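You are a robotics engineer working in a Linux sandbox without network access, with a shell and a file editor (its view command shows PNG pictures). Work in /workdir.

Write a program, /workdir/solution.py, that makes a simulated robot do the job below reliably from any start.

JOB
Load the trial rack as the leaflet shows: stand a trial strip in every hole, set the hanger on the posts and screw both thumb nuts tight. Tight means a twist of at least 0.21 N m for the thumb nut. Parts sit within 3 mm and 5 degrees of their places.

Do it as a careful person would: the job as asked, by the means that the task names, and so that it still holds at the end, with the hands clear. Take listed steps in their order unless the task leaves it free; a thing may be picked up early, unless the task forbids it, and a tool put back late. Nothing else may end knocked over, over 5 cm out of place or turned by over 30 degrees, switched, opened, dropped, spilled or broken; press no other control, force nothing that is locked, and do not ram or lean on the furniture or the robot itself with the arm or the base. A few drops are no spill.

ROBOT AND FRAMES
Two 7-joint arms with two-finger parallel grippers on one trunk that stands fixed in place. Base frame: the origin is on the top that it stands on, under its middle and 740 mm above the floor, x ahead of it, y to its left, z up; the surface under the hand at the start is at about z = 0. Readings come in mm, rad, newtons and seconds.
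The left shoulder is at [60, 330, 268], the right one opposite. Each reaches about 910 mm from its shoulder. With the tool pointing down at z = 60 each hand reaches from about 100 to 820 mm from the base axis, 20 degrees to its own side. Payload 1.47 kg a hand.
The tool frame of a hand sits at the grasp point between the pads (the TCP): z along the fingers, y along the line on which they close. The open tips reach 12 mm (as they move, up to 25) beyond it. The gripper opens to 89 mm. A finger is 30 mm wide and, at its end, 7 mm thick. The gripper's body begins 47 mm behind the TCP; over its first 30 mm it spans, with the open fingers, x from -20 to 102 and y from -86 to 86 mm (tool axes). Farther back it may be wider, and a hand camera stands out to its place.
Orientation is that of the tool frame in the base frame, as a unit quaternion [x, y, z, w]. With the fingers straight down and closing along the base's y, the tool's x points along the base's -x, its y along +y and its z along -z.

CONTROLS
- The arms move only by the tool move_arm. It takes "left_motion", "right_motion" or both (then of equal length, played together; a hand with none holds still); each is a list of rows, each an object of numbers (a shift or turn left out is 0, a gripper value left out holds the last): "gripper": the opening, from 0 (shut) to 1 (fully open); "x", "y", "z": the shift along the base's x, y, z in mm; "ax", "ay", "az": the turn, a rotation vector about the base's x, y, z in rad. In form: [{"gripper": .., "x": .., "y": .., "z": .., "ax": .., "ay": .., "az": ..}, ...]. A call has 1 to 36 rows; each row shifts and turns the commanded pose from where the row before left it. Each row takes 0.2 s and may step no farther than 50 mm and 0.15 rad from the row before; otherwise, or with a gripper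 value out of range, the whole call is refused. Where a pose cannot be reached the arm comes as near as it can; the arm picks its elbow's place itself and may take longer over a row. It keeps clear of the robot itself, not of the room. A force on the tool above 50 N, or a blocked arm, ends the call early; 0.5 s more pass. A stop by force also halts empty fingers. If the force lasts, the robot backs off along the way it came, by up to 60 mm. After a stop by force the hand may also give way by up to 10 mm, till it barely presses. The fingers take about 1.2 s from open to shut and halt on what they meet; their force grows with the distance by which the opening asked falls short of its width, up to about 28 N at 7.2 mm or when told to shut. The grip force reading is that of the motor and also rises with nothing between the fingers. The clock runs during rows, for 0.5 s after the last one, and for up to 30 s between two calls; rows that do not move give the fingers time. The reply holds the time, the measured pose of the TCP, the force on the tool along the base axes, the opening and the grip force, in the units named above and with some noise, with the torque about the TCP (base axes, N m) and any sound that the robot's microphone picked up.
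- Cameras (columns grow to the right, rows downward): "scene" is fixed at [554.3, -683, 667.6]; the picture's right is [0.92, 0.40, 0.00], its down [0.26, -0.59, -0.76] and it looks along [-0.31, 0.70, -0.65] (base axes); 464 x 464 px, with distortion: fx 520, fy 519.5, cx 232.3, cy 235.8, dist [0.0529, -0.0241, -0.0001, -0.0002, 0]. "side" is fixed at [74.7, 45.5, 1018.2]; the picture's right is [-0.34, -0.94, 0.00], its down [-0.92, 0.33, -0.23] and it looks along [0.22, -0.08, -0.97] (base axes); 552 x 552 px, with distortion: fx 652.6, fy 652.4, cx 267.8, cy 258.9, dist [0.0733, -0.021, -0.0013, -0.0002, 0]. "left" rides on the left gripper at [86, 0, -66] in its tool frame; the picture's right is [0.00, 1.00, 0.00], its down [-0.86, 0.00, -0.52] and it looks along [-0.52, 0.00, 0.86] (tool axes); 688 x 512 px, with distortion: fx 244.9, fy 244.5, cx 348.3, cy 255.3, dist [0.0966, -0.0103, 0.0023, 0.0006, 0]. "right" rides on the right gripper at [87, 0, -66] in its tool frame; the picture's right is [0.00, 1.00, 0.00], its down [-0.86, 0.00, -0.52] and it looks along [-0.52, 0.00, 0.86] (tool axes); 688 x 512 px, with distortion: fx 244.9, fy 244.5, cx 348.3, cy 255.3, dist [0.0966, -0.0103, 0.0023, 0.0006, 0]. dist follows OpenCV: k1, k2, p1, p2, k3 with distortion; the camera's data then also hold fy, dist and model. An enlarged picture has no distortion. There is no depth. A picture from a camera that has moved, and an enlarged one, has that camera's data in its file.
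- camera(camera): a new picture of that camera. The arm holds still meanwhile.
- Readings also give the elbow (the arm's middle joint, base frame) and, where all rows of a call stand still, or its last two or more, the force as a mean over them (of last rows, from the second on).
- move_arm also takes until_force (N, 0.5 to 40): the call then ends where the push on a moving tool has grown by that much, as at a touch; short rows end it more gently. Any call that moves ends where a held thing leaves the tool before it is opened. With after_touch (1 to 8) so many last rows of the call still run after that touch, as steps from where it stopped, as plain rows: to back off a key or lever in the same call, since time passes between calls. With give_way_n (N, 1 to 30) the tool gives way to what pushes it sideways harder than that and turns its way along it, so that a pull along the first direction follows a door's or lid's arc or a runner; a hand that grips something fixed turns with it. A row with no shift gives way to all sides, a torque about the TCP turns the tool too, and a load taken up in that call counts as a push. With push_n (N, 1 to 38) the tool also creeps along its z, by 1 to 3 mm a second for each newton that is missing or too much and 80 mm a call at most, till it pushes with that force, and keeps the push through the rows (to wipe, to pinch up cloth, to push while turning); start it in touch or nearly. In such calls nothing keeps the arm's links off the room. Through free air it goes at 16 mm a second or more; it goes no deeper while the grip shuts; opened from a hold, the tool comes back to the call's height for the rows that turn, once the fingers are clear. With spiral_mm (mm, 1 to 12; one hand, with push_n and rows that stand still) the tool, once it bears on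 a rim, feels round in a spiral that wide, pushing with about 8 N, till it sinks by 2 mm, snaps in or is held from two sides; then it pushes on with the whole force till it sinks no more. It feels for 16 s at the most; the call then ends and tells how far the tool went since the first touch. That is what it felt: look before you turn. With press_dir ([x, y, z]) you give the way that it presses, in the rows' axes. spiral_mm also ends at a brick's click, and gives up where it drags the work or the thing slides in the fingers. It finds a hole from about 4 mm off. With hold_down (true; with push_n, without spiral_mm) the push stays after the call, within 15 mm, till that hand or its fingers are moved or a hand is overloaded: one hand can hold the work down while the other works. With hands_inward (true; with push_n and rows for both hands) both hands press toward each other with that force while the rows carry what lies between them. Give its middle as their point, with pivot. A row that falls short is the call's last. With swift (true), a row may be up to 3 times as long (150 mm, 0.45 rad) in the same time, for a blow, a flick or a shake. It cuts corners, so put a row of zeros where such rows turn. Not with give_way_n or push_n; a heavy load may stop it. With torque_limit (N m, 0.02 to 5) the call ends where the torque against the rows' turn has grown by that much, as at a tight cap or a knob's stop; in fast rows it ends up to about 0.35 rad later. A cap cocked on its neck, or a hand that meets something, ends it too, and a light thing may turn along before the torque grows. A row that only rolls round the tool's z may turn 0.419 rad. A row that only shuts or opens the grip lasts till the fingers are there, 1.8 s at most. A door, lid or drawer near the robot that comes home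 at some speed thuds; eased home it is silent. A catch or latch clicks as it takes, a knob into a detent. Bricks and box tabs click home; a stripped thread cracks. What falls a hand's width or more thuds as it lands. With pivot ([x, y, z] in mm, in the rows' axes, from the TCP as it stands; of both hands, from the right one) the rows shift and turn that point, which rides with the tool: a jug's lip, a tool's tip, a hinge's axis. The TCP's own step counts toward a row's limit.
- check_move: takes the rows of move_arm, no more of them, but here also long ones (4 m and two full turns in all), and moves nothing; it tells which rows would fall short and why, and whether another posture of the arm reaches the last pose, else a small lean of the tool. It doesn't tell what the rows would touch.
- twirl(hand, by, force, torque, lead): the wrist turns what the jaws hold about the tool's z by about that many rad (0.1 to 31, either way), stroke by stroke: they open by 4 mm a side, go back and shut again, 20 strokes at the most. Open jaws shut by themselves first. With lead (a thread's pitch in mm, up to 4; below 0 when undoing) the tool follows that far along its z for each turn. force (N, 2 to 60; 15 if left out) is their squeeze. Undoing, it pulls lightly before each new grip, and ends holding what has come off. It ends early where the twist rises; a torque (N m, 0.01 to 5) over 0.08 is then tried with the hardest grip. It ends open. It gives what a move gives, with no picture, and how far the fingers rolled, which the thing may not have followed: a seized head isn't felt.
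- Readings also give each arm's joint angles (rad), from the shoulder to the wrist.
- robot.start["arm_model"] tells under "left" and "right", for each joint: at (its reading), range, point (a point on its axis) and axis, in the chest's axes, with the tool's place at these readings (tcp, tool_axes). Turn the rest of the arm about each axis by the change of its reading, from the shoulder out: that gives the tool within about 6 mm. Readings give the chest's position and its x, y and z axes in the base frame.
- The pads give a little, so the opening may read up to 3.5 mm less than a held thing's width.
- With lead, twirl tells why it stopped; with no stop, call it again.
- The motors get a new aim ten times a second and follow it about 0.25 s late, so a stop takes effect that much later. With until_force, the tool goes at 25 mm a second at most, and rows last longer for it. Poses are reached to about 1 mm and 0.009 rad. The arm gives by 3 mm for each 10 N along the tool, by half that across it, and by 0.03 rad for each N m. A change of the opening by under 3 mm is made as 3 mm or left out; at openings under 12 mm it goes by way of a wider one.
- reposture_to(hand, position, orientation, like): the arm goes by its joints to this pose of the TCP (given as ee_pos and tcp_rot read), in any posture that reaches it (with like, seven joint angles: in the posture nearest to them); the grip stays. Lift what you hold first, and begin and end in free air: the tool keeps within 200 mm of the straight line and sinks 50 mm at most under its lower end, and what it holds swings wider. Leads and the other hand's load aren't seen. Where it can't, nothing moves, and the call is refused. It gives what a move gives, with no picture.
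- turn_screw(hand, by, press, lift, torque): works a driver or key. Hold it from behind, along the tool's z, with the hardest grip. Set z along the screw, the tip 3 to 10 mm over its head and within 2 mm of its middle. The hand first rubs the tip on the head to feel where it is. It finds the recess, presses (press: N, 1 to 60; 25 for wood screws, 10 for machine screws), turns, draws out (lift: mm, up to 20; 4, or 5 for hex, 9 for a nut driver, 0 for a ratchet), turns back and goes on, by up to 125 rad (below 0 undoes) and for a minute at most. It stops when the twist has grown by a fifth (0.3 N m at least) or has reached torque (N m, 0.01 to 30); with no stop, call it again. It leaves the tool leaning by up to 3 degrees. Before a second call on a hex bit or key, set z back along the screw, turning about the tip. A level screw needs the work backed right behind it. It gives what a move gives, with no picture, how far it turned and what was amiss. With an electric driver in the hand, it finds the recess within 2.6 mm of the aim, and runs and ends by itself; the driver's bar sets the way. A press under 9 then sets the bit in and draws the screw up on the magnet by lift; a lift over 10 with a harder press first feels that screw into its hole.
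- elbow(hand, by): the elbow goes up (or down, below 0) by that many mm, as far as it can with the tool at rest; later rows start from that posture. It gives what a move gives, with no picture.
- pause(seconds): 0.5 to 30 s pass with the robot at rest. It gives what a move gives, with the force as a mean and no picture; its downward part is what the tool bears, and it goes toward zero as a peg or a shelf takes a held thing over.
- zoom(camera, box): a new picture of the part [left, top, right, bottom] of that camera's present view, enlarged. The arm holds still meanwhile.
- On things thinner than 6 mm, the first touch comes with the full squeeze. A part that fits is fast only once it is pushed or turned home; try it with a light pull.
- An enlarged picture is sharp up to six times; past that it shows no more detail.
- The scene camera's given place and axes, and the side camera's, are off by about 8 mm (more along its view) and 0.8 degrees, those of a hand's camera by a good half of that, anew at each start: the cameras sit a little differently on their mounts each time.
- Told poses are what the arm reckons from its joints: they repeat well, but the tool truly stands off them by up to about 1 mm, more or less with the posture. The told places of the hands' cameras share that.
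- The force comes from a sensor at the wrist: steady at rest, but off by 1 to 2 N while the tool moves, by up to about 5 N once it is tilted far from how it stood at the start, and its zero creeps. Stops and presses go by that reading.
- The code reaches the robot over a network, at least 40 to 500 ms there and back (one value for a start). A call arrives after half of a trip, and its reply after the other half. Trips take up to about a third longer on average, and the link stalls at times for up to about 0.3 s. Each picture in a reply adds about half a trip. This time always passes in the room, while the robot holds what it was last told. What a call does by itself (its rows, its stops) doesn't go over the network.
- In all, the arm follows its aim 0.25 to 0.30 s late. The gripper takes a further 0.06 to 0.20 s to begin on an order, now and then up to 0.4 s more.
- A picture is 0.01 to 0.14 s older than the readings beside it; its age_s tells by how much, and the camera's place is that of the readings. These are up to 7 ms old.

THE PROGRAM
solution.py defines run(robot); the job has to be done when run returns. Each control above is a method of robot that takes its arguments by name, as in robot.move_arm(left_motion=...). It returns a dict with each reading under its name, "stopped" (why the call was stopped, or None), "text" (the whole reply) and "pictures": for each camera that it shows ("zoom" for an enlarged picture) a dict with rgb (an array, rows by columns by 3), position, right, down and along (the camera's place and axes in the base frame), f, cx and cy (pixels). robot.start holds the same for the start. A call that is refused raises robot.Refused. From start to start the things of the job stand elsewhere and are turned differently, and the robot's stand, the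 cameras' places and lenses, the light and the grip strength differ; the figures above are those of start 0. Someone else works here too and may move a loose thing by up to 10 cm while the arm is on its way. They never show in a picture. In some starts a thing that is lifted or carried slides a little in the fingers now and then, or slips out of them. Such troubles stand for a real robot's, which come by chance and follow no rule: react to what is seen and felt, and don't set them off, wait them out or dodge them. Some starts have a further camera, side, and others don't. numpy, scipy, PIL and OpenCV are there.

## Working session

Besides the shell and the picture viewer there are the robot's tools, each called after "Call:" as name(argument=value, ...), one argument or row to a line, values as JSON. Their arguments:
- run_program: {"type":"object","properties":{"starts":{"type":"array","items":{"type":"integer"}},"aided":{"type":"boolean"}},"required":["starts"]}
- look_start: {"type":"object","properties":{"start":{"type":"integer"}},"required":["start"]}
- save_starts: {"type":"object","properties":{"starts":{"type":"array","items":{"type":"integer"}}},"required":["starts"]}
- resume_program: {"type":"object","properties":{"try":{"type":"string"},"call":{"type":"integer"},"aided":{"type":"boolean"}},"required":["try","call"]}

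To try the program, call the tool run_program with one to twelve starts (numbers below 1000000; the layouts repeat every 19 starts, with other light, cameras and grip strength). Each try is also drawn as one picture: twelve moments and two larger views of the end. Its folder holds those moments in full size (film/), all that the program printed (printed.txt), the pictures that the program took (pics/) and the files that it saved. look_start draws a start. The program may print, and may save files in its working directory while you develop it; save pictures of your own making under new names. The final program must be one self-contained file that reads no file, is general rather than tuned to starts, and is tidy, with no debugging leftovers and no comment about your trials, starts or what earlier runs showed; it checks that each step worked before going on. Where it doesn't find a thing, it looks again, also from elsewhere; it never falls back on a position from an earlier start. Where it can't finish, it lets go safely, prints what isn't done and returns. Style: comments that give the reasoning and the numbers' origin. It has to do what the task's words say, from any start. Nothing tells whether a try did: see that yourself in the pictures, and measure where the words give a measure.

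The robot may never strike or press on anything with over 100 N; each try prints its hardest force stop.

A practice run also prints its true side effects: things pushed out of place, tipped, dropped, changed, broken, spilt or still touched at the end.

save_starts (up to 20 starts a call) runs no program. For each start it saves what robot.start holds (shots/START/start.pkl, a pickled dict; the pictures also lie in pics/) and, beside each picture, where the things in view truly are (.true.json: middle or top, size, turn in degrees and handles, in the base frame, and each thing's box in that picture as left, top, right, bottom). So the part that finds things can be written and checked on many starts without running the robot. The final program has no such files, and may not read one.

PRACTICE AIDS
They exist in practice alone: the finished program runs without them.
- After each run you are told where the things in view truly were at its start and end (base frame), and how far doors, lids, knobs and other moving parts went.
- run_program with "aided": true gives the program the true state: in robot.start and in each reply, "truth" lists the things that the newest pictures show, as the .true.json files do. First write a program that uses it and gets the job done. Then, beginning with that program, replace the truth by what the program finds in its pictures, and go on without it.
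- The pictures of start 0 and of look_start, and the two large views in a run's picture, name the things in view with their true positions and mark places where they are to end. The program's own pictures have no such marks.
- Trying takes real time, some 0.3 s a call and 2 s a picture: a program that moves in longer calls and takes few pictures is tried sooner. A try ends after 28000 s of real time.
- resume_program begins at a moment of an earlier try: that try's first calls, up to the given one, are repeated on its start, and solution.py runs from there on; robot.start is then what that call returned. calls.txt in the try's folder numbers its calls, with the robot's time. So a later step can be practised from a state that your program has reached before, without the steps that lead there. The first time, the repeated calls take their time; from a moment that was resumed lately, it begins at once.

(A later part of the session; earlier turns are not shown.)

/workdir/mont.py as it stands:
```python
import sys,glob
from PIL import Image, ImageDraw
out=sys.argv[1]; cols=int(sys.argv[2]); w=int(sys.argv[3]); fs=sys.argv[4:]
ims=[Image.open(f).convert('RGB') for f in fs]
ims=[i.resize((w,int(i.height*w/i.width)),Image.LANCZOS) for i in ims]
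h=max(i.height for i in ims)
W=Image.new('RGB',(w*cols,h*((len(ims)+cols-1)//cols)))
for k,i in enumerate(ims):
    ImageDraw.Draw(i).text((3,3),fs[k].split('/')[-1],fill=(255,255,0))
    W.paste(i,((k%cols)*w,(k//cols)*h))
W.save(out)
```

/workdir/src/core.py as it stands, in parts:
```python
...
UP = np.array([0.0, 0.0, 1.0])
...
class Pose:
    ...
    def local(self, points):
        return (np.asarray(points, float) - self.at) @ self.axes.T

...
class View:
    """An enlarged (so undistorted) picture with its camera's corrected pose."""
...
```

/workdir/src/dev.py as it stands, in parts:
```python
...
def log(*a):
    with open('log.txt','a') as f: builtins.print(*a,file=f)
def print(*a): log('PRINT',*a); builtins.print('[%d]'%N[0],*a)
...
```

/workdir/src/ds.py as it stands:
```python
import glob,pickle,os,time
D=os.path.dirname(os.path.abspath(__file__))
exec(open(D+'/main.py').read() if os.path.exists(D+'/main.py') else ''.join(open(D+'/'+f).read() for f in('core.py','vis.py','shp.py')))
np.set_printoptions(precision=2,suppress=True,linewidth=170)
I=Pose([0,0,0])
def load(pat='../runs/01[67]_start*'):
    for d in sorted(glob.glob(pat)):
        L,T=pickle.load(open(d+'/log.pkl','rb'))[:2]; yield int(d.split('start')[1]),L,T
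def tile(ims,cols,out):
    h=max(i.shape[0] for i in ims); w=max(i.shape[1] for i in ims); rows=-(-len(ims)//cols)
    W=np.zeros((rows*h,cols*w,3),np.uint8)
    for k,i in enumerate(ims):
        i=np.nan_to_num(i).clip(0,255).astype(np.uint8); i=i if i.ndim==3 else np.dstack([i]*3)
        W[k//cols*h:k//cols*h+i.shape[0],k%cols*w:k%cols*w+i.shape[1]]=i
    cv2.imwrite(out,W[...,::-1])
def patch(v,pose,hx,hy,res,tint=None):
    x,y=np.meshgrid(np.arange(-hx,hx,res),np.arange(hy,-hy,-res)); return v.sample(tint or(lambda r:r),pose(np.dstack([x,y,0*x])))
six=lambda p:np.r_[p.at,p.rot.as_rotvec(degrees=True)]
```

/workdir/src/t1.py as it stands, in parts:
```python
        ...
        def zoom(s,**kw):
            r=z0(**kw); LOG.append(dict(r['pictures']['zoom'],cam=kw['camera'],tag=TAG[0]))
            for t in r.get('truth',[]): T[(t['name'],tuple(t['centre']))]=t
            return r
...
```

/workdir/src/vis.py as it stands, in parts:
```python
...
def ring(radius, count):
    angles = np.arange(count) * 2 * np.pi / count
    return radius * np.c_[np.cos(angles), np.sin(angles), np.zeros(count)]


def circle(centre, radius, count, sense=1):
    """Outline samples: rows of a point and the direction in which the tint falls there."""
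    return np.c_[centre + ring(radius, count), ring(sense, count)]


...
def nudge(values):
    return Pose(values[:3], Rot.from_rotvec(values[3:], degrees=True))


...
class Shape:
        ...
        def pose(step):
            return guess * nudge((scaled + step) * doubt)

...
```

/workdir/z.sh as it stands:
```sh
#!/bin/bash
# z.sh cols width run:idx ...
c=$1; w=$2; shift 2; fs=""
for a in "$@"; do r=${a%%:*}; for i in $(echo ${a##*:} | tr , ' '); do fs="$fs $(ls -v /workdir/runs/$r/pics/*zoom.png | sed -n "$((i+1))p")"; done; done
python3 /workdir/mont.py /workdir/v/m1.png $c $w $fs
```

```bash
cd /workdir; awk '/^703 /{f=1} f' runs/020_start38/log.txt | grep -v "trial strip" | grep -v "rest<" | cut -c1-150 | sed -n 1,64p
```

```text
703 ZOOM 95 right look<nut_sits
      T rack hanger (356.0, -20.0, 178.0) -90.0 0
      T thumb nut (356.0, 74.0, 122.0) -174.0 0
      fit nut [356.76  73.92 128.85] yaw 0.0 d [ 0.22  0.44 -0.15  0.    0.    0.  ] share 0.85
704 check right ok
705 1095 R move<travel<pick_up<screw_nut [ 568.8 -226.7  196.8] 30.1 [ 0.  -0.1] F 0.8 -0.3 0.5 Tz -0.03 op 44.4 q7 -0.857 
707 ZOOM 96 right look<find_near<pick_up<screw_nut
      fit nut [ 572.52 -225.06   16.11] yaw -0.0 d [ 0.52 -0.06  2.11  0.    0.   -0.  ] share 1.00
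708 1098 R move<pick_up<screw_nut [ 572.4 -224.7   83.9] 29.8 [0.1 0.1] F 1.5 0.3 0.3 Tz 0.01 op 44.4 q7 -0.93 
710 ZOOM 97 right look<pick_up<screw_nut
      fit nut [ 571.96 -225.07   14.18] yaw -0.0 d [-0.56 -0.01 -1.92  0.    0.    0.  ] share 1.00
711 1100 R move<pick_up<screw_nut [ 571.5 -225.2   77.3] 30.2 [-0.   0.1] F 1.4 0.3 0.2 Tz 0.01 op 44.4 q7 -0.942 
712 1102 R feel<pick_up<screw_nut [ 571.6 -224.5   26.3] 30.2 [0.1 0.1] F 1.3 0.3 0.0 Tz 0.01 op 44.4 q7 -0.984 
713 1104 R grip<pick_up<screw_nut [ 571.6 -224.5   26.2] 30.2 [-0.   0.1] F 1.1 0.3 0.3 Tz 0.01 op 26.0 q7 -0.984 
714 1108 R move<travel<sight<seat<screw_nut [ 355.8 -112.9  174.5] 39.6 [ 0.1 -0.3] F 1.2 0.4 -0.5 Tz 0.01 op 26.0 q7 -0.794 
716 ZOOM 98 right look<sight<seat<screw_nut
      T thumb nut (355.0, -113.0, 156.0) -119.0 0
      fit nut [ 354.97 -113.08  162.29] yaw 9.5 d [-1.31  0.5   0.    0.    0.    0.  ] share 0.85
717 1110 R move<seat<screw_nut [ 357.  -112.5  163.4] 40.1 [-0.4 -0. ] F 1.6 0.0 -0.4 Tz 0.0 op 26.0 q7 -0.801 
719 1112 R settle<seat<screw_nut [ 356.9 -112.6  162.3] 40.1 [ 0.1 -0.1] F 1.3 0.1 -0.4 Tz 0.01 op 26.0 q7 -0.806 
721 1115 R sink<seat<screw_nut [ 357.5 -112.4  156.4] 40.1 [ 0.1 -0.1] F 0.8 0.1 0.7 Tz 0.01 op 26.0 q7 -0.812 STOP stopped in row 8 (right hand): the
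723 1117 R move<seat<screw_nut [ 356.8 -111.8  166.2] 40.2 [ 0.1 -0.1] F 1.3 0.4 -0.5 Tz 0.01 op 26.0 q7 -0.803 
724 1118 R move<seat<screw_nut [ 357.3 -112.9  163.8] 39.6 [ 0.3 -0. ] F 1.4 0.3 -0.5 Tz 0.01 op 26.0 q7 -0.799 
726 1120 R settle<seat<screw_nut [ 357.  -111.8  162.4] 39.6 [-0.5  0.3] F 1.4 0.2 -0.5 Tz 0.01 op 26.0 q7 -0.791 
728 1123 R sink<seat<screw_nut [ 357.2 -111.4  156.2] 39.6 [-0.5  0.4] F 1.4 0.3 0.0 Tz 0.01 op 26.0 q7 -0.794 STOP stopped in row 8 (right hand): the
730 1125 R move<seat<screw_nut [ 356.9 -111.6  167.1] 39.6 [-0.5  0.3] F 1.2 0.2 -0.5 Tz 0.0 op 26.0 q7 -0.787 
731 1126 R move<seat<screw_nut [ 358.6 -111.8  163.5] 39.6 [0.1 0. ] F 1.3 0.1 -0.5 Tz 0.01 op 26.0 q7 -0.798 
733 1128 R settle<seat<screw_nut [ 357.2 -112.4  162.3] 39.7 [-0.2 -0.7] F 1.4 0.4 -0.4 Tz 0.01 op 26.0 q7 -0.794 
735 1130 R settle<seat<screw_nut [ 357.  -112.3  160.7] 39.6 [-0.5 -1.3] F 1.3 0.2 -0.6 Tz 0.01 op 26.0 q7 -0.792 
737 1133 R sink<seat<screw_nut [ 357.1 -112.3  156.3] 39.6 [-0.5 -1.3] F 1.3 0.3 0.5 Tz 0.01 op 26.0 q7 -0.794 STOP stopped in row 7 (right hand): the
739 1134 R move<seat<screw_nut [ 357.4 -112.3  167.1] 39.6 [-0.5 -1.3] F 1.4 0.3 -0.6 Tz 0.0 op 26.0 q7 -0.787 
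740 1135 R move<seat<screw_nut [ 357.3 -111.4  163.4] 40.2 [0.2 0.1] F 1.3 0.3 -0.6 Tz 0.01 op 26.0 q7 -0.803 
742 1139 R sink<seat<screw_nut [ 356.9 -111.7  156.3] 40.2 [0.1 0. ] F 1.3 0.4 0.3 Tz 0.01 op 26.0 q7 -0.806 STOP stopped in row 9 (right hand): the f
744 1141 R move<seat<screw_nut [ 357.  -111.5  166.9] 40.2 [ 0.3 -0. ] F 1.4 0.2 -0.5 Tz 0.0 op 26.0 q7 -0.799 
745 1142 R move<travel<sight<seat<screw_nut [ 356.2 -112.4  174.9] 39.7 [-0.3 -0.2] F 1.3 0.3 -0.5 Tz 0.0 op 26.0 q7 -0.782 
747 ZOOM 99 right look<sight<seat<screw_nut
      T thumb nut (356.0, -113.0, 155.0) -119.0 0
      fit nut [ 355.2  -112.71  162.19] yaw 9.6 d [-0.07  0.09  0.    0.    0.    0.  ] share 0.85
748 1144 R move<seat<screw_nut [ 356.2 -111.9  163.1] 39.7 [0.2 0.1] F 1.3 0.3 -0.2 Tz 0.01 op 26.0 q7 -0.794 
750 1147 R sink<seat<screw_nut [ 356.4 -111.9  156.4] 39.7 [ 0.1 -0.1] F 1.5 0.3 0.4 Tz 0.01 op 26.0 q7 -0.798 STOP stopped in row 9 (right hand): the
752 1149 R move<seat<screw_nut [ 356.4 -111.   166.5] 39.7 [ 0.1 -0.1] F 1.3 0.3 -0.8 Tz 0.01 op 26.0 q7 -0.789 
753 1150 R move<seat<screw_nut [ 355.7 -113.   162.7] 39.7 [ 0.1 -0.1] F 1.3 0.3 -0.5 Tz 0.01 op 26.0 q7 -0.794 
755 1152 R settle<seat<screw_nut [ 355.6 -113.   162.6] 39.7 [ 1.  -0.5] F 1.3 0.3 -0.6 Tz 0.01 op 26.0 q7 -0.803 
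757 1155 R sink<seat<screw_nut [ 355.7 -112.6  156. ] 39.7 [ 1.  -0.5] F 0.8 0.3 0.3 Tz 0.02 op 26.0 q7 -0.806 STOP stopped in row 8 (right hand): the
759 1157 R move<seat<screw_nut [ 355.7 -112.8  166.2] 39.7 [ 1.  -0.5] F 1.3 0.0 -0.6 Tz 0.01 op 26.0 q7 -0.799 
760 1158 R move<seat<screw_nut [ 356.1 -112.8  164. ] 40.2 [0.1 0. ] F 1.2 0.3 -0.6 Tz 0.01 op 26.0 q7 -0.801 
762 1160 R settle<seat<screw_nut [ 356.7 -113.8  163.1] 40.2 [-0.4 -0.2] F 1.2 0.4 -0.5 Tz 0.01 op 26.0 q7 -0.799 
764 1161 R settle<seat<screw_nut [ 357.3 -112.4  161.9] 40.2 [-0.9  0.2] F 1.2 0.2 -0.6 Tz 0.0 op 26.0 q7 -0.791 
766 1163 R settle<seat<screw_nut [ 356.  -112.7  160.6] 40.2 [-1.3 -0.5] F 1.3 0.0 -0.4 Tz 0.0 op 26.0 q7 -0.789 
767 1165 R sink<seat<screw_nut [ 355.9 -112.4  156.4] 40.2 [-1.3 -0.5] F 1.3 0.2 0.6 Tz 0.0 op 26.0 q7 -0.789 STOP stopped in row 7 (right hand): the 
769 1167 R move<seat<screw_nut [ 355.7 -112.7  166.3] 40.2 [-1.3 -0.6] F 1.3 0.3 -0.7 Tz 0.01 op 26.0 q7 -0.784 
770 1168 R move<seat<screw_nut [ 358.  -112.6  163.5] 39.7 [-0.3  0.1] F 1.3 0.2 -0.6 Tz 0.01 op 26.0 q7 -0.789 
772 1170 R settle<seat<screw_nut [ 356.9 -114.2  162.1] 39.6 [0.7 0.5] F 1.2 0.2 -0.5 Tz 0.01 op 26.0 q7 -0.801 
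774 1172 R settle<seat<screw_nut [ 356.8 -114.3  161.6] 39.8 [ 2.  -0.1] F 1.1 -0.2 -0.6 Tz 0.02 op 26.0 q7 -0.813 
776 1175 R sink<seat<screw_nut [ 357.7 -113.6  156.4] 39.6 [ 1.9 -0.3] F 1.0 -0.1 0.4 Tz 0.02 op 26.0 q7 -0.817 STOP stopped in row 8 (right hand): th
778 1177 R move<seat<screw_nut [ 357.  -113.8  166. ] 39.6 [ 1.9 -0.3] F 1.1 0.2 -0.7 Tz 0.01 op 26.0 q7 -0.81 
779 1178 R move<travel<sight<seat<screw_nut [ 356.2 -112.7  175.1] 39.6 [-0.1 -0. ] F 1.2 0.2 -0.8 Tz 0.0 op 26.0 q7 -0.782 
781 ZOOM 100 right look<sight<seat<screw_nut
      T thumb nut (356.0, -113.0, 156.0) -119.0 0
      fit nut [ 355.18 -113.11  162.68] yaw 9.5 d [-0.14 -0.22  0.    0.    0.    0.  ] share 0.88
782 1180 R move<seat<screw_nut [ 358.8 -111.9  163.8] 40.2 [-0.1 -0. ] F 1.1 0.3 -0.3 Tz 0.01 op 26.0 q7 -0.796 
784 1183 R sink<seat<screw_nut [ 358.8 -112.1  156.3] 40.1 [-0.1 -0.1] F 1.3 0.1 0.6 Tz 0.01 op 26.0 q7 -0.801 STOP stopped in row 10 (right hand): th
786 1185 R move<seat<screw_nut [ 358.5 -112.3  167.4] 40.2 [-0.1 -0.1] F 1.3 0.2 -0.7 Tz 0.0 op 26.0 q7 -0.794 
787 1186 R move<travel<sight<seat<screw_nut [ 356.6 -112.1  174.2] 39.6 [-0.2  0.4] F 1.5 0.3 -0.6 Tz 0.0 op 26.0 q7 -0.778 
```

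```bash
cd /workdir; grep -h ZOOM runs/020_start38/log.txt | tail -22 | head -8; ./z.sh 3 440 020_start38:94,95,96,97,98,99
```

```text
568 ZOOM 83 left look<pick_up<stand_strip
574 ZOOM 84 left look<hand_over<stand_strip
583 ZOOM 85 right look<sight<seat<stand_strip
593 ZOOM 86 right look<strip_stands
597 ZOOM 87 right look<find_near<pick_up<set_hanger
601 ZOOM 88 right look<find_hook<pick_up<set_hanger
605 ZOOM 89 right look<pick_up<set_hanger
611 ZOOM 90 right look<sight<seat<set_hanger
```

View /workdir/v/m1.png

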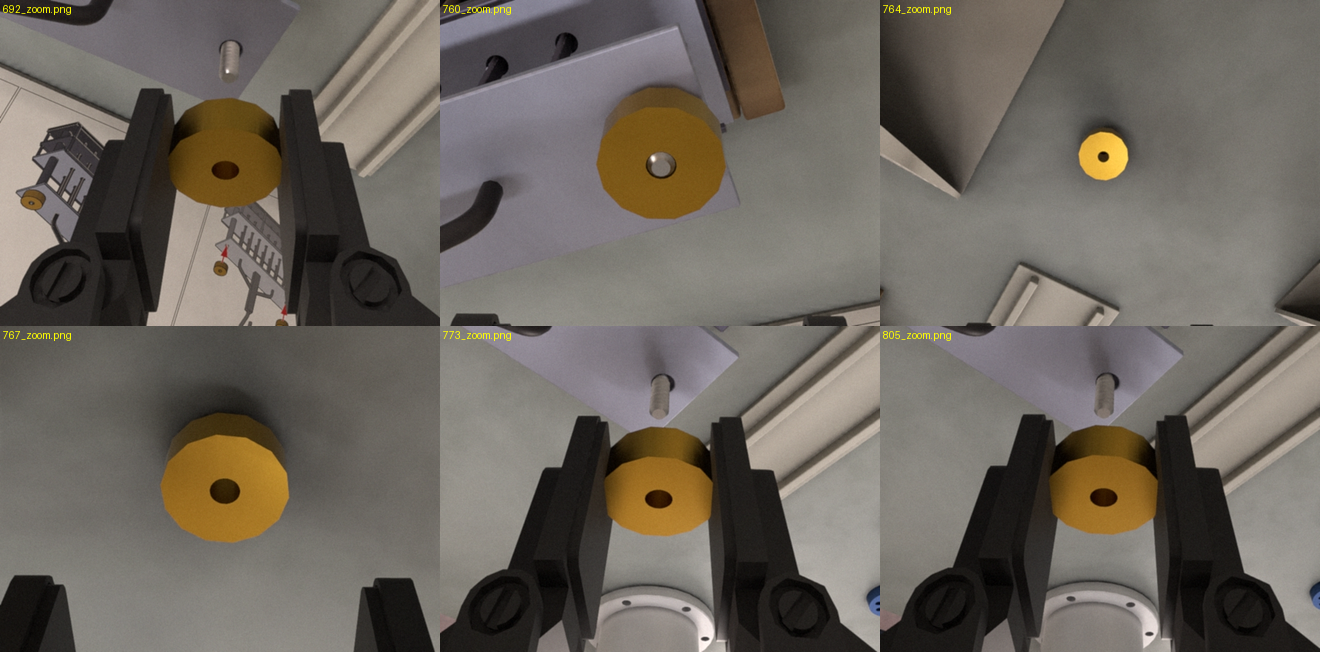

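```bash
cd /workdir/src; cat >> ds.py <<'E'
def views(run):
    """dev: list of (meta, View) of a run with the dev wrapper"""
    d='/workdir/runs/'+run; L=pickle.load(open(d+'/log.pkl','rb'))
    fs=sorted(glob.glob(d+'/pics/*zoom.png'),key=lambda f:int(os.path.basename(f).split('_')[0]))
    for m,f in zip(L,fs[len(fs)-len(L):]): m['file']=f
    return L
def view(m):
    return View(dict(m,rgb=cv2.imread(m['file'])[...,::-1]),nudge(m['mount']))
def proj(v,P):
    r=v.pose.local(P)@v.lens.T; return r[...,:2]/r[...,2:]
def draw(im,v,P,c=(0,255,0),k=1):
    for p in np.reshape(proj(v,P),(-1,2)): cv2.circle(im,tuple(int(round((x+.5)*k-.5)) for x in p),1,c,-1)
E
cat > c1.py <<'E'
from ds import *
ims=[]
for run in ('020_start38','020_start41','020_start47'):
    L=[m for m in views(run) if m['tag']=='look<sight<seat<screw_nut']
    for m in L[:3]:
        v=view(m); R=nudge(m['rack']); T=nudge(m['tool']); end=np.sign(R.local(T.at)[1])
        top=R([0,end*93,70]); k=5
        im=cv2.resize(v.rgb,None,fx=k,fy=k,interpolation=cv2.INTER_CUBIC)
        draw(im,v,top+ring(3,16),k=k); draw(im,v,top+ring(3,16)-15*UP,(255,0,0),k=k)
        c=(proj(v,top)*k).astype(int); ims.append(im[max(0,c[1]-330):c[1]+110,c[0]-140:c[0]+140]*1.3)
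        print(run,m['n'],m['cam'],end,top,R.yaw,[(t['name'],t['centre']) for t in m['truth'] if 'strip' not in t['name']])
tile(ims,4,'../v/m1.png')
E
python3 c1.py; cd ..; awk '/nut_sits/{f=1} f' runs/020_start41/log.txt | grep -v "trial strip" | grep -E "sink<|fit|T " | grep -v rest | cut -c1-120 | head -50
```

```text
020_start38 638 right 1.0 [356.55  73.48 130.  ] -0.15608323829672344 [('rack hanger', [355.0, -20.0, 178.0]), ('thumb nut', [357.0, 74.0, 156.0]), ('thumb nut', [572.0, -225.0, 7.0])]
020_start38 716 right -1.0 [ 356.04 -112.52  130.  ] -0.15608323829672344 [('rack hanger', [356.0, -20.0, 178.0]), ('thumb nut', [356.0, 74.0, 122.0]), ('thumb nut', [355.0, -113.0, 156.0])]
020_start38 747 right -1.0 [ 356.04 -112.52  130.  ] -0.15608323829672344 [('rack hanger', [356.0, -20.0, 178.0]), ('thumb nut', [356.0, 74.0, 122.0]), ('thumb nut', [356.0, -113.0, 155.0])]
020_start41 581 left 1.0 [354.41 123.42 130.  ] 0.010484596924715962 [('rack hanger', [356.0, 31.0, 178.0]), ('thumb nut', [354.0, 125.0, 156.0]), ('thumb nut', [194.0, 128.0, 7.0])]
020_start41 672 left -1.0 [354.45 -62.58 130.  ] 0.010484596924715962 [('rack hanger', [355.0, 32.0, 178.0]), ('thumb nut', [354.0, 124.0, 122.0]), ('thumb nut', [355.0, -61.0, 154.0])]
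020_start41 712 left -1.0 [354.45 -62.58 130.  ] 0.010484596924715962 [('rack hanger', [355.0, 32.0, 178.0]), ('thumb nut', [354.0, 124.0, 122.0]), ('thumb nut', [356.0, -62.0, 154.0])]
020_start47 611 right 1.0 [355.47  72.42 130.  ] 0.11394852767940356 [('rack hanger', [355.0, -21.0, 178.0]), ('thumb nut', [599.0, 234.0, 7.0]), ('thumb nut', [355.0, 72.0, 154.0])]
020_start47 719 left -1.0 [ 355.57 -114.09  130.  ] -0.011193758306928566 [('rack hanger', [355.0, -22.0, 178.0]), ('thumb nut', [355.0, -115.0, 155.0]), ('thumb nut', [356.0, 72.0, 122.0])]
      T rack hanger (355.0, 32.0, 178.0) -90.0 0
      T thumb nut (354.0, 124.0, 122.0) -153.0 0
      fit nut [353.44 124.65 129.1 ] yaw 0.0 d [-0.97  1.23  0.1   0.    0.    0.  ] share 0.85
      fit nut [193.16 128.82  13.8 ] yaw 0.0 d [ 0.16  0.82 -0.2   0.    0.    0.  ] share 1.00
      fit nut [192.86 129.01  14.34] yaw -0.0 d [-0.31  0.19  0.54  0.    0.   -0.  ] share 1.00
      T thumb nut (355.0, -61.0, 154.0) -137.0 1
      fit nut [353.76 -60.55 160.39] yaw 99.5 d [1.96 0.42 0.   0.   0.   0.  ] share 0.96
680 1116 L sink<seat<screw_nut [354.2 -64.8 158. ] 39.9 [ 1.1 -1. ] F 0.1 -0.2 0.1 Tz 0.0 op 27.9 q7 1.468 STOP stopped 
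690 1127 L sink<seat<screw_nut [354.9 -64.6 157.9] 39.8 [1.  0.2] F 0.1 -0.3 -0.1 Tz 0.01 op 27.9 q7 1.449 STOP stopped 
700 1138 L sink<seat<screw_nut [355.9 -64.1 157.9] 40.2 [ 0.7 -1.5] F 0.2 -0.1 0.1 Tz 0.01 op 27.9 q7 1.484 STOP stopped
707 1146 L sink<seat<screw_nut [354.9 -63.3 158.1] 39.8 [-0.7 -0.5] F 0.3 0.0 0.3 Tz 0.0 op 27.9 q7 1.457 STOP stopped i
      T thumb nut (356.0, -62.0, 154.0) -136.0 0
      fit nut [354.25 -61.25 160.59] yaw 99.8 d [-0.09 -0.21 -0.    0.    0.    0.  ] share 0.94
715 1154 L sink<seat<screw_nut [354.8 -63.2 157.6] 40.2 [ 0.1 -0.1] F 0.1 -0.2 -0.1 Tz 0.02 op 27.9 q7 1.464 STOP stoppe
      T thumb nut (355.0, -61.0, 153.0) -137.0 0
      fit nut [352.63 -61.48 158.98] yaw 99.4 d [-0.59  0.94 -0.    0.    0.    0.  ] share 0.94
723 1163 L sink<seat<screw_nut [355.3 -63.6 157.9] 39.8 [-0.5  0.1] F 0.4 0.0 0.0 Tz 0.01 op 27.9 q7 1.45 STOP stopped i
      T thumb nut (355.0, -62.0, 154.0) -136.0 0
      fit nut [351.89 -62.9  158.06] yaw 99.9 d [-1.1   1.41  0.    0.    0.    0.  ] share 0.92
731 1172 L sink<seat<screw_nut [356.2 -63.4 157.9] 39.8 [0.1 0. ] F 0.4 -0.2 -0.1 Tz 0.01 op 27.9 q7 1.457 STOP stopped 
      fit nut [348.97 -64.97 155.81] yaw 99.7 d [-1.43  2.88 -0.    0.    0.    0.  ] share 0.50
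744 1186 L sink<seat<screw_nut [360.2 -61.3 157.6] 40.0 [-0.6  0.4] F 0.3 -0.1 -0.2 Tz 0.01 op 27.9 q7 1.442 
745 1187 L sink<seat<screw_nut [360.3 -61.3 157.6] 40.0 [-0.6  0.3] F 0.3 0.1 0.2 Tz 0.01 op 27.9 q7 1.442 STOP stopped 
      fit nut [349.23 -65.72 155.54] yaw 99.7 d [-0.24  0.25  0.    0.    0.    0.  ] share 0.50
753 1197 L sink<seat<screw_nut [361.7 -59.9 158.7] 40.1 [-0.2 -0.1] F 0.3 0.0 -0.9 Tz 0.01 op 27.9 q7 1.454 
754 1198 L sink<seat<screw_nut [361.6 -59.7 157.9] 40.1 [-0.2 -0.1] F 0.4 0.1 -0.1 Tz 0.01 op 27.9 q7 1.454 STOP stopped
763 1209 L sink<seat<screw_nut [361.7 -59.7 159.3] 39.6 [0.4 1. ] F 0.3 -0.1 -0.9 Tz 0.01 op 27.9 q7 1.435 
764 1210 L sink<seat<screw_nut [361.8 -59.6 158.1] 39.6 [0.4 1. ] F 0.5 0.1 -0.1 Tz 0.01 op 27.9 q7 1.433 STOP stopped i
774 1221 L sink<seat<screw_nut [359.7 -57.9 158.5] 40.2 [-0.3  0.5] F 0.3 -0.1 -0.9 Tz 0.02 op 27.9 q7 1.457 
775 1222 L sink<seat<screw_nut [359.8 -58.2 157.8] 40.2 [-0.3  0.5] F 0.5 -0.1 -0.2 Tz 0.02 op 27.9 q7 1.456 STOP stoppe
785 1234 L sink<seat<screw_nut [358.6 -58.3 158.9] 39.8 [ 0.1 -1.2] F 0.0 0.0 -1.0 Tz 0.01 op 27.9 q7 1.492 
786 1235 L sink<seat<screw_nut [359.  -58.3 158.1] 39.8 [ 0.1 -1.2] F 0.2 -0.1 -0.1 Tz 0.01 op 27.9 q7 1.491 STOP stoppe
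      T thumb nut (356.0, -61.0, 154.0) -136.0 0
      fit nut [349.9  -64.74 156.24] yaw 99.8 d [ 0.6  -0.39  0.    0.    0.    0.  ] share 0.54
799 1249 L sink<seat<screw_nut [357.4 -58.8 160.2] 40.2 [-0.6  0.4] F 0.1 -0.2 -1.0 Tz 0.02 op 27.9 q7 1.471 
800 1250 L sink<seat<screw_nut [357.5 -59.1 157.8] 40.2 [-0.6  0.4] F 0.5 0.1 -0.1 Tz 0.02 op 27.9 q7 1.47 STOP stopped 
805 1257 L sink<seat<screw_nut [358.  -59.9 157.9] 39.7 [-0.4 -0. ] F 0.1 0.0 -0.6 Tz 0.02 op 27.9 q7 1.471 
806 1258 L sink<seat<screw_nut [358.2 -60.1 157.9] 39.7 [-0.4 -0. ] F 0.3 0.1 -0.1 Tz 0.02 op 27.9 q7 1.471 STOP stopped
811 1265 L sink<seat<screw_nut [358.  -61.6 159.2] 40.2 [ 0.4 -0.1] F 0.1 -0.2 -0.9 Tz 0.01 op 27.9 q7 1.489 
812 1266 L sink<seat<screw_nut [358.3 -61.8 157.9] 40.1 [ 0.4 -0.1] F 0.3 -0.3 -0.1 Tz 0.01 op 27.9 q7 1.487 STOP stoppe
821 1276 L sink<seat<screw_nut [359.2 -61.7 159.6] 40.2 [-1.3  0.6] F 0.1 -0.2 -0.8 Tz 0.02 op 27.9 q7 1.463 
822 1277 L sink<seat<screw_nut [359.4 -61.8 157.9] 40.1 [-1.3  0.6] F 0.3 -0.3 -0.1 Tz 0.02 op 27.9 q7 1.461 STOP stoppe
      fit nut [349.79 -65.31 155.93] yaw 99.7 d [0.02 0.07 0.   0.   0.   0.  ] share 0.52
835 1291 L sink<seat<screw_nut [360.2 -60.4 157.9] 40.0 [-1.3 -0.8] F 0.2 -0.2 -0.4 Tz 0.02 op 27.9 q7 1.487 
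836 1292 L sink<seat<screw_nut [360.4 -60.6 157.9] 40.0 [-1.3 -0.8] F 0.3 0.1 0.0 Tz 0.01 op 27.9 q7 1.487 STOP stopped 
843 1300 L sink<seat<screw_nut [360.6 -61.8 157.9] 40.0 [ 0.5 -0.4] F 0.3 -0.3 -0.7 Tz 0.02 op 27.9 q7 1.492 
844 1302 L sink<seat<screw_nut [360.8 -62.  157.9] 40.0 [ 0.5 -0.4] F 0.4 -0.2 -0.1 Tz 0.02 op 27.9 q7 1.491 STOP stoppe
PRINT Not done: the nut did not go into place
```

View /workdir/v/m1.png

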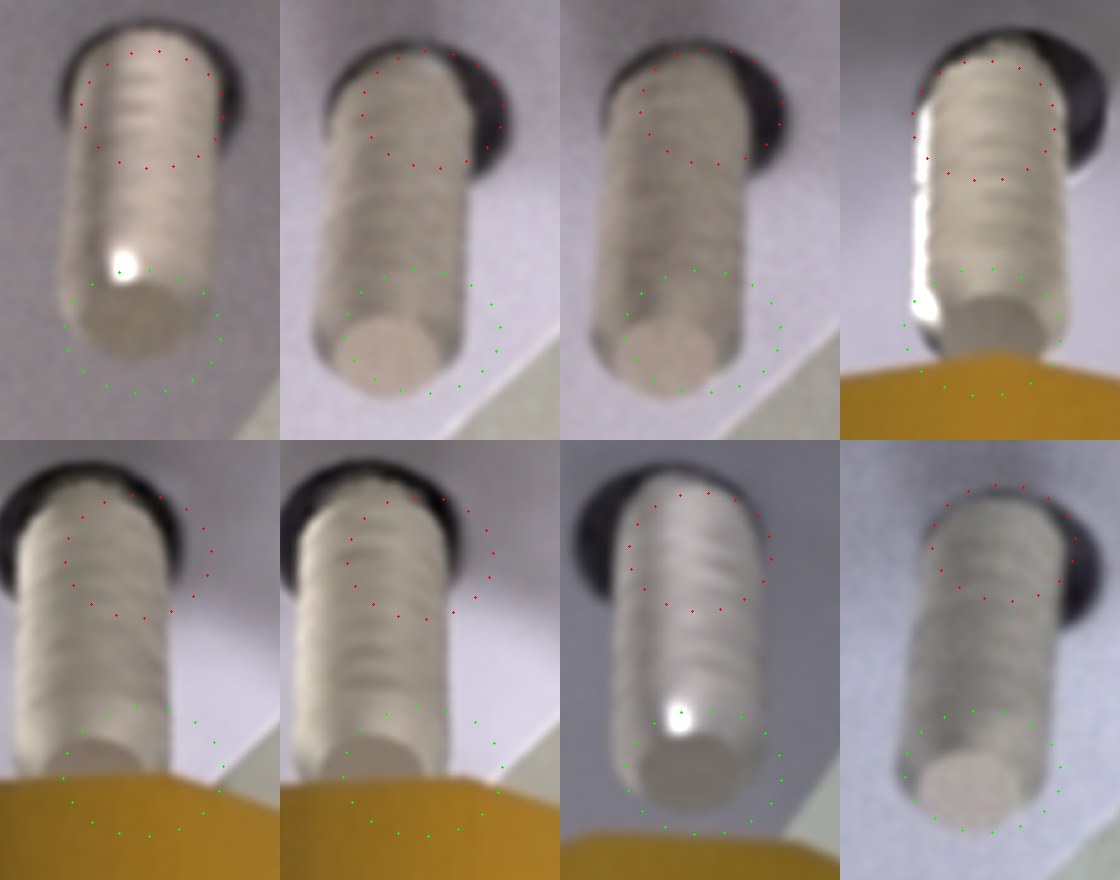

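```bash
cd /workdir; cat runs/020_start49/printed.txt; awk '/screw_nut/{f=1} f' runs/020_start49/log.txt | grep -v "trial strip" | grep -v "rest<" | cut -c1-160 | head -60
```

```text
[696] Trying again: the nut did not show clearly in the hand.
[699] Trying again: the nut did not show clearly in the hand.
[702] Trying again: the nut did not show clearly in the hand.
[705] Trying again: the nut did not show clearly in the hand.
[708] Trying again: the nut did not show clearly in the hand.
[711] Trying again: the nut did not show clearly in the hand.
[711] Not done: it failed again and again
real 1398 s
670 961 L move<travel<pick_up<screw_nut [151.1 167.8 191.5] -60.1 [13.1  7.5] F 0.0 0.0 -0.1 Tz 0.0 op 43.6 q7 0.469 
672 ZOOM 94 left look<find_near<pick_up<screw_nut
      fit nut [127.31 208.77  13.63] yaw -0.0 d [-0.69  0.77 -0.37  0.    0.   -0.  ] share 1.00
673 964 L move<pick_up<screw_nut [135.6 194.1  79. ] -60.1 [13.3  7.6] F -0.4 0.3 -0.7 Tz 0.01 op 43.6 q7 0.468 
675 ZOOM 95 left look<pick_up<screw_nut
      fit nut [126.99 209.11  13.94] yaw -0.0 d [-0.32  0.33  0.31  0.    0.    0.  ] share 1.00
676 966 L move<pick_up<screw_nut [135.2 194.3  74.7] -60.0 [13.1  7.5] F -0.3 -0.2 -0.1 Tz -0.01 op 43.6 q7 0.468 
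677 969 L feel<pick_up<screw_nut [129.1 206.6  27.2] -60.0 [13.   6.8] F -0.4 0.3 0.2 Tz 0.0 op 43.6 q7 0.48 STOP stopped in row 11 (left hand): the force on th
678 970 L grip<pick_up<screw_nut [128.8 206.   28.2] -59.9 [13.   7.1] F -1.5 1.2 5.9 Tz 0.0 op 27.6 q7 0.475 
679 972 L move<bring_out<pick_up<screw_nut [128.9 115.8  51.7] -60.0 [13.   6.9] F -0.3 0.0 -1.0 Tz 0.0 op 27.6 q7 0.487 
680 975 L sink<bring_out<pick_up<screw_nut [129.1 116.6  28.1] -60.0 [12.9  7. ] F -0.2 0.2 -0.2 Tz 0.01 op 27.6 q7 0.426 STOP stopped in row 12 (left hand): th
682 977 L grip<bring_out<pick_up<screw_nut [129.1 116.6  28.1] -60.0 [12.9  7. ] F -0.4 0.2 -0.2 Tz 0.0 op 44.0 q7 0.424 
683 978 L move<bring_out<pick_up<screw_nut [136.7 103.3  86. ] -60.0 [12.8  7.1] F -0.2 0.0 -0.5 Tz 0.0 op 44.0 q7 0.483 
684 check left ok
685 981 L move<travel<pick_up<pick_up<screw_nut [126.2 118.8 196.4] -59.9 [ 0.4 -0.2] F -0.5 -0.2 -0.5 Tz 0.01 op 44.0 q7 0.672 
687 ZOOM 96 left look<find_near<pick_up<pick_up<screw_nut
      T thumb nut (128.0, 119.0, 7.0) 159.0 0
      fit nut [126.83 118.31  13.8 ] yaw 0.0 d [-0.16  0.2  -0.2   0.    0.    0.  ] share 1.00
688 984 L move<pick_up<pick_up<screw_nut [127.  117.5  82.3] -59.9 [0.1 0.1] F -0.2 0.4 -0.3 Tz 0.01 op 44.0 q7 0.684 
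690 ZOOM 97 left look<pick_up<pick_up<screw_nut
      fit nut [126.8  118.21  14.1 ] yaw 0.0 d [-0.03 -0.11  0.3   0.    0.    0.  ] share 1.00
691 986 L move<pick_up<pick_up<screw_nut [127.4 118.7  76.7] -60.4 [0.1 0.1] F -0.5 0.4 -0.4 Tz 0.01 op 44.0 q7 0.675 
692 989 L feel<pick_up<pick_up<screw_nut [126.  117.8  26.6] -59.9 [-0.3 -0.2] F 0.0 0.3 -0.4 Tz 0.01 op 44.0 q7 0.716 
693 990 L grip<pick_up<pick_up<screw_nut [126.  117.9  26.6] -59.9 [-0.3 -0.2] F -0.2 0.4 -0.3 Tz 0.01 op 27.6 q7 0.714 
694 997 L move<travel<sight<seat<screw_nut [304.5  72.2 175.6] 108.3 [-0.1 -0.1] F -0.5 0.1 -0.9 Tz 0.0 op 26.0 q7 2.8 
696 ZOOM 98 left look<sight<seat<screw_nut
      T thumb nut (305.0, 72.0, 149.0) -50.0 0
      fit nut [301.27  77.88 162.95] yaw 168.2 d [ 3.6  -5.27  0.    0.    0.    0.  ] share 0.37
PRINT Trying again: the nut did not show clearly in the hand.
697 999 L move<travel<sight<seat<screw_nut [304.3  72.3 174.4] 108.2 [-0.1 -0.1] F -0.2 0.0 -0.9 Tz 0.01 op 26.0 q7 2.8 
699 ZOOM 99 left look<sight<seat<screw_nut
      T thumb nut (305.0, 72.0, 148.0) -50.0 0
      fit nut [301.77  76.94 161.76] yaw 168.1 d [ 2.71 -4.39  0.    0.    0.    0.  ] share 0.44
PRINT Trying again: the nut did not show clearly in the hand.
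700 1002 L move<travel<sight<seat<screw_nut [303.5  71.7 175.3] 108.6 [0.2 0.1] F -0.2 0.2 -1.1 Tz 0.01 op 26.0 q7 2.808 
702 ZOOM 100 left look<sight<seat<screw_nut
      T thumb nut (304.0, 71.0, 149.0) -50.0 1
      fit nut [300.72  76.78 162.69] yaw 168.5 d [ 2.96 -4.75  0.    0.    0.    0.  ] share 0.44
PRINT Trying again: the nut did not show clearly in the hand.
703 1004 L move<travel<sight<seat<screw_nut [304.3  72.4 174.9] 108.2 [-0.1 -0.1] F -0.4 0.5 -1.0 Tz 0.0 op 26.0 q7 2.798 
705 ZOOM 101 left look<sight<seat<screw_nut
      fit nut [301.8   77.09 162.26] yaw 168.1 d [ 2.69 -4.45  0.    0.    0.    0.  ] share 0.42
PRINT Trying again: the nut did not show clearly in the hand.
706 1006 L move<travel<sight<seat<screw_nut [303.4  71.7 174.8] 108.2 [-0.1 -0.1] F -0.1 0.6 -0.6 Tz 0.0 op 26.0 q7 2.801 
708 ZOOM 102 left look<sight<seat<screw_nut
      T thumb nut (304.0, 71.0, 149.0) -50.0 0
      fit nut [300.89  76.48 162.16] yaw 168.1 d [ 2.72 -4.54  0.    0.    0.    0.  ] share 0.44
PRINT Trying again: the nut did not show clearly in the hand.
709 1008 L move<travel<sight<seat<screw_nut [304.   72.3 174.7] 108.7 [-0.1 -0.1] F -0.2 0.4 -0.7 Tz 0.01 op 26.0 q7 2.806 
711 ZOOM 103 left look<sight<seat<screw_nut
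      fit nut [301.95  77.07 162.06] yaw 168.6 d [ 2.23 -4.65  0.    0.    0.    0.  ] share 0.40
PRINT Trying again: the nut did not show clearly in the hand.
PRINT Not done: it failed again and again
712 1012 L move<travel<park [289.9 419.9 330.1] 90.1 [0.3 0.3] F -0.2 0.0 -0.8 Tz 0.0 op 26.0 q7 1.941 
```

```bash
cd /workdir; for s in 39 38 47 51; do grep -B5 "did not show clearly" runs/020_start$s/log.txt | grep -E "ZOOM|fit strip|T trial" | head -5 | cut -c1-150; done
```

```text
75 ZOOM 19 left look<sight<seat<stand_strip
      T trial strip (306.0, -43.0, 159.0) -66.0 90
      fit strip [307.28 -39.75 201.88] yaw 71.8 d [-6.97 -1.78  0.    0.    0.    0.  ] share 0.67
78 ZOOM 20 left look<sight<seat<stand_strip
      T trial strip (308.0, -43.0, 158.0) -52.0 89
394 ZOOM 62 right look<sight<seat<stand_strip
      T trial strip (354.0, 1.0, 158.0) 127.0 90
      fit strip [354.22  -1.52 198.79] yaw -45.0 d [-5.19  0.    0.    0.    0.    0.  ] share 0.70
110 ZOOM 24 left look<sight<seat<stand_strip
      T trial strip (357.0, -40.0, 159.0) 112.0 90
      fit strip [358.14 -37.12 199.71] yaw -161.6 d [-4.81 -0.89 -0.    0.    0.    0.  ] share 0.70
75 ZOOM 19 left look<sight<seat<stand_strip
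      T trial strip (305.0, -139.0, 162.0) -133.0 90
      fit strip [ 306.13 -135.92  201.93] yaw -135.1 d [-3.63 -1.54  0.    0.    0.    0.  ] share 0.73
```

```bash
cd /workdir; ./z.sh 3 460 020_start39:18,19,20 020_start38:62 020_start47:24 020_start51:19 020_start49:98 020_start38:57,61; sed -n '/^60 /,/^82 /p' runs/020_start39/log.txt | grep -v "rest<" | cut -c1-150
```

```text
60 ZOOM 17 right look<pick_up<stand_strip
      fit strip [ 385.64 -252.48   13.39] yaw 90.3 d [ 0.42 -0.02 -0.29  0.    0.    0.06] share 1.00
61 103 R move<pick_up<stand_strip [ 385.7 -252.6   81.5] -89.5 [-0.1  0.1] F 0.0 -0.3 -0.1 Tz 0.0 op 19.6 q7 1.709 
62 106 R feel<pick_up<stand_strip [ 385.6 -252.7   32.7] -89.5 [-0.1  0.1] F 0.4 -0.2 -0.3 Tz 0.0 op 19.6 q7 1.789 
63 107 R grip<pick_up<stand_strip [ 386.  -252.5   32.9] -89.7 [ 0.2 -0.1] F 0.1 -0.2 -0.2 Tz 0.0 op 4.3 q7 1.784 
64 112 R move<hand_over<stand_strip [ 329.8 -210.9  199.7] -90.2 [89.8 -0.2] F 0.8 -0.1 -0.6 Tz 0.12 op 4.3 q7 0.346 
66 ZOOM 18 right look<hand_over<stand_strip
      T trial strip (330.0, -192.0, 200.0) -102.0 89
67 118 L move<travel<hand_over<stand_strip [ 330.1 -190.4  297.6] 90.2 [0.1 0.2] F 0.3 0.1 -0.1 Tz 0.0 op 22.0 q7 2.759 
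68 120 L move<hand_over<stand_strip [ 330.6 -190.1  251.9] 90.2 [-0.   0.5] F 0.2 0.1 0.1 Tz 0.01 op 22.0 q7 2.761 
69 121 L grip<hand_over<stand_strip [ 330.3 -190.   251.5] 89.5 [0.  0.3] F -0.7 -0.3 0.2 Tz 0.02 op 4.3 q7 2.754 
70 123 R grip<hand_over<stand_strip [ 329.5 -210.4  199.5] -90.0 [90.  0.] F 1.0 0.1 -0.4 Tz 0.14 op 20.0 q7 0.339 
71 125 R move<hand_over<stand_strip [ 329.1 -270.4  200.1] -90.1 [89.9 -0.3] F 0.8 0.0 -0.4 Tz 0.12 op 20.0 q7 0.295 
72 128 R move<travel<park<stand_strip [ 290.7 -419.5  329.7] -89.8 [-0.3 -0. ] F 0.1 -0.1 -0.1 Tz 0.0 op 20.0 q7 1.321 
73 130 L move<travel<sight<seat<stand_strip [305.4 -40.5 210.6] 90.5 [ 0.2 -0.1] F 0.3 0.1 0.3 Tz 0.01 op 4.3 q7 2.546 
75 ZOOM 19 left look<sight<seat<stand_strip
      T trial strip (306.0, -43.0, 159.0) -66.0 90
      fit rack [306.69 -20.63  60.  ] yaw -0.0 d [0.09 0.13 0.   0.   0.   0.01] share 0.75
      fit strip [307.28 -39.75 201.88] yaw 71.8 d [-6.97 -1.78  0.    0.    0.    0.  ] share 0.67
PRINT Trying again: the strip's end did not show clearly.
76 132 L move<travel<sight<seat<stand_strip [307.1 -40.8 209.8] 90.0 [-0.2 -0.5] F 0.2 0.1 0.1 Tz 0.01 op 4.3 q7 2.536 
78 ZOOM 20 left look<sight<seat<stand_strip
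      T trial strip (308.0, -43.0, 158.0) -52.0 89
      fit rack [306.6  -20.75  60.  ] yaw -0.0 d [-0.1  -0.12  0.    0.    0.   -0.  ] share 0.75
      fit strip [309.31 -39.82 201.05] yaw -18.4 d [-7.24 -2.13  0.    0.    0.    0.  ] share 0.73
PRINT Trying again: the strip's end did not show clearly.
79 135 L move<travel<sight<seat<stand_strip [306.6 -41.4 210.6] 90.0 [-0.2  0.2] F 0.1 -0.1 0.0 Tz 0.01 op 4.3 q7 2.529 
81 ZOOM 21 left look<sight<seat<stand_strip
      T trial strip (306.0, -44.0, 158.0) -107.0 89
      fit rack [306.67 -20.67  60.  ] yaw 0.0 d [0.08 0.08 0.   0.   0.   0.02] share 0.75
      fit strip [308.5  -40.53 201.25] yaw -135.0 d [-6.86 -2.12 -0.    0.    0.    0.  ] share 0.67
PRINT Trying again: the strip's end did not show clearly.
82 137 L move<travel<sight<seat<stand_strip [306.4 -41.5 210.4] 90.0 [-0.2  0.2] F 0.2 -0.1 -0.1 Tz 0.01 op 4.3 q7 2.529 
```

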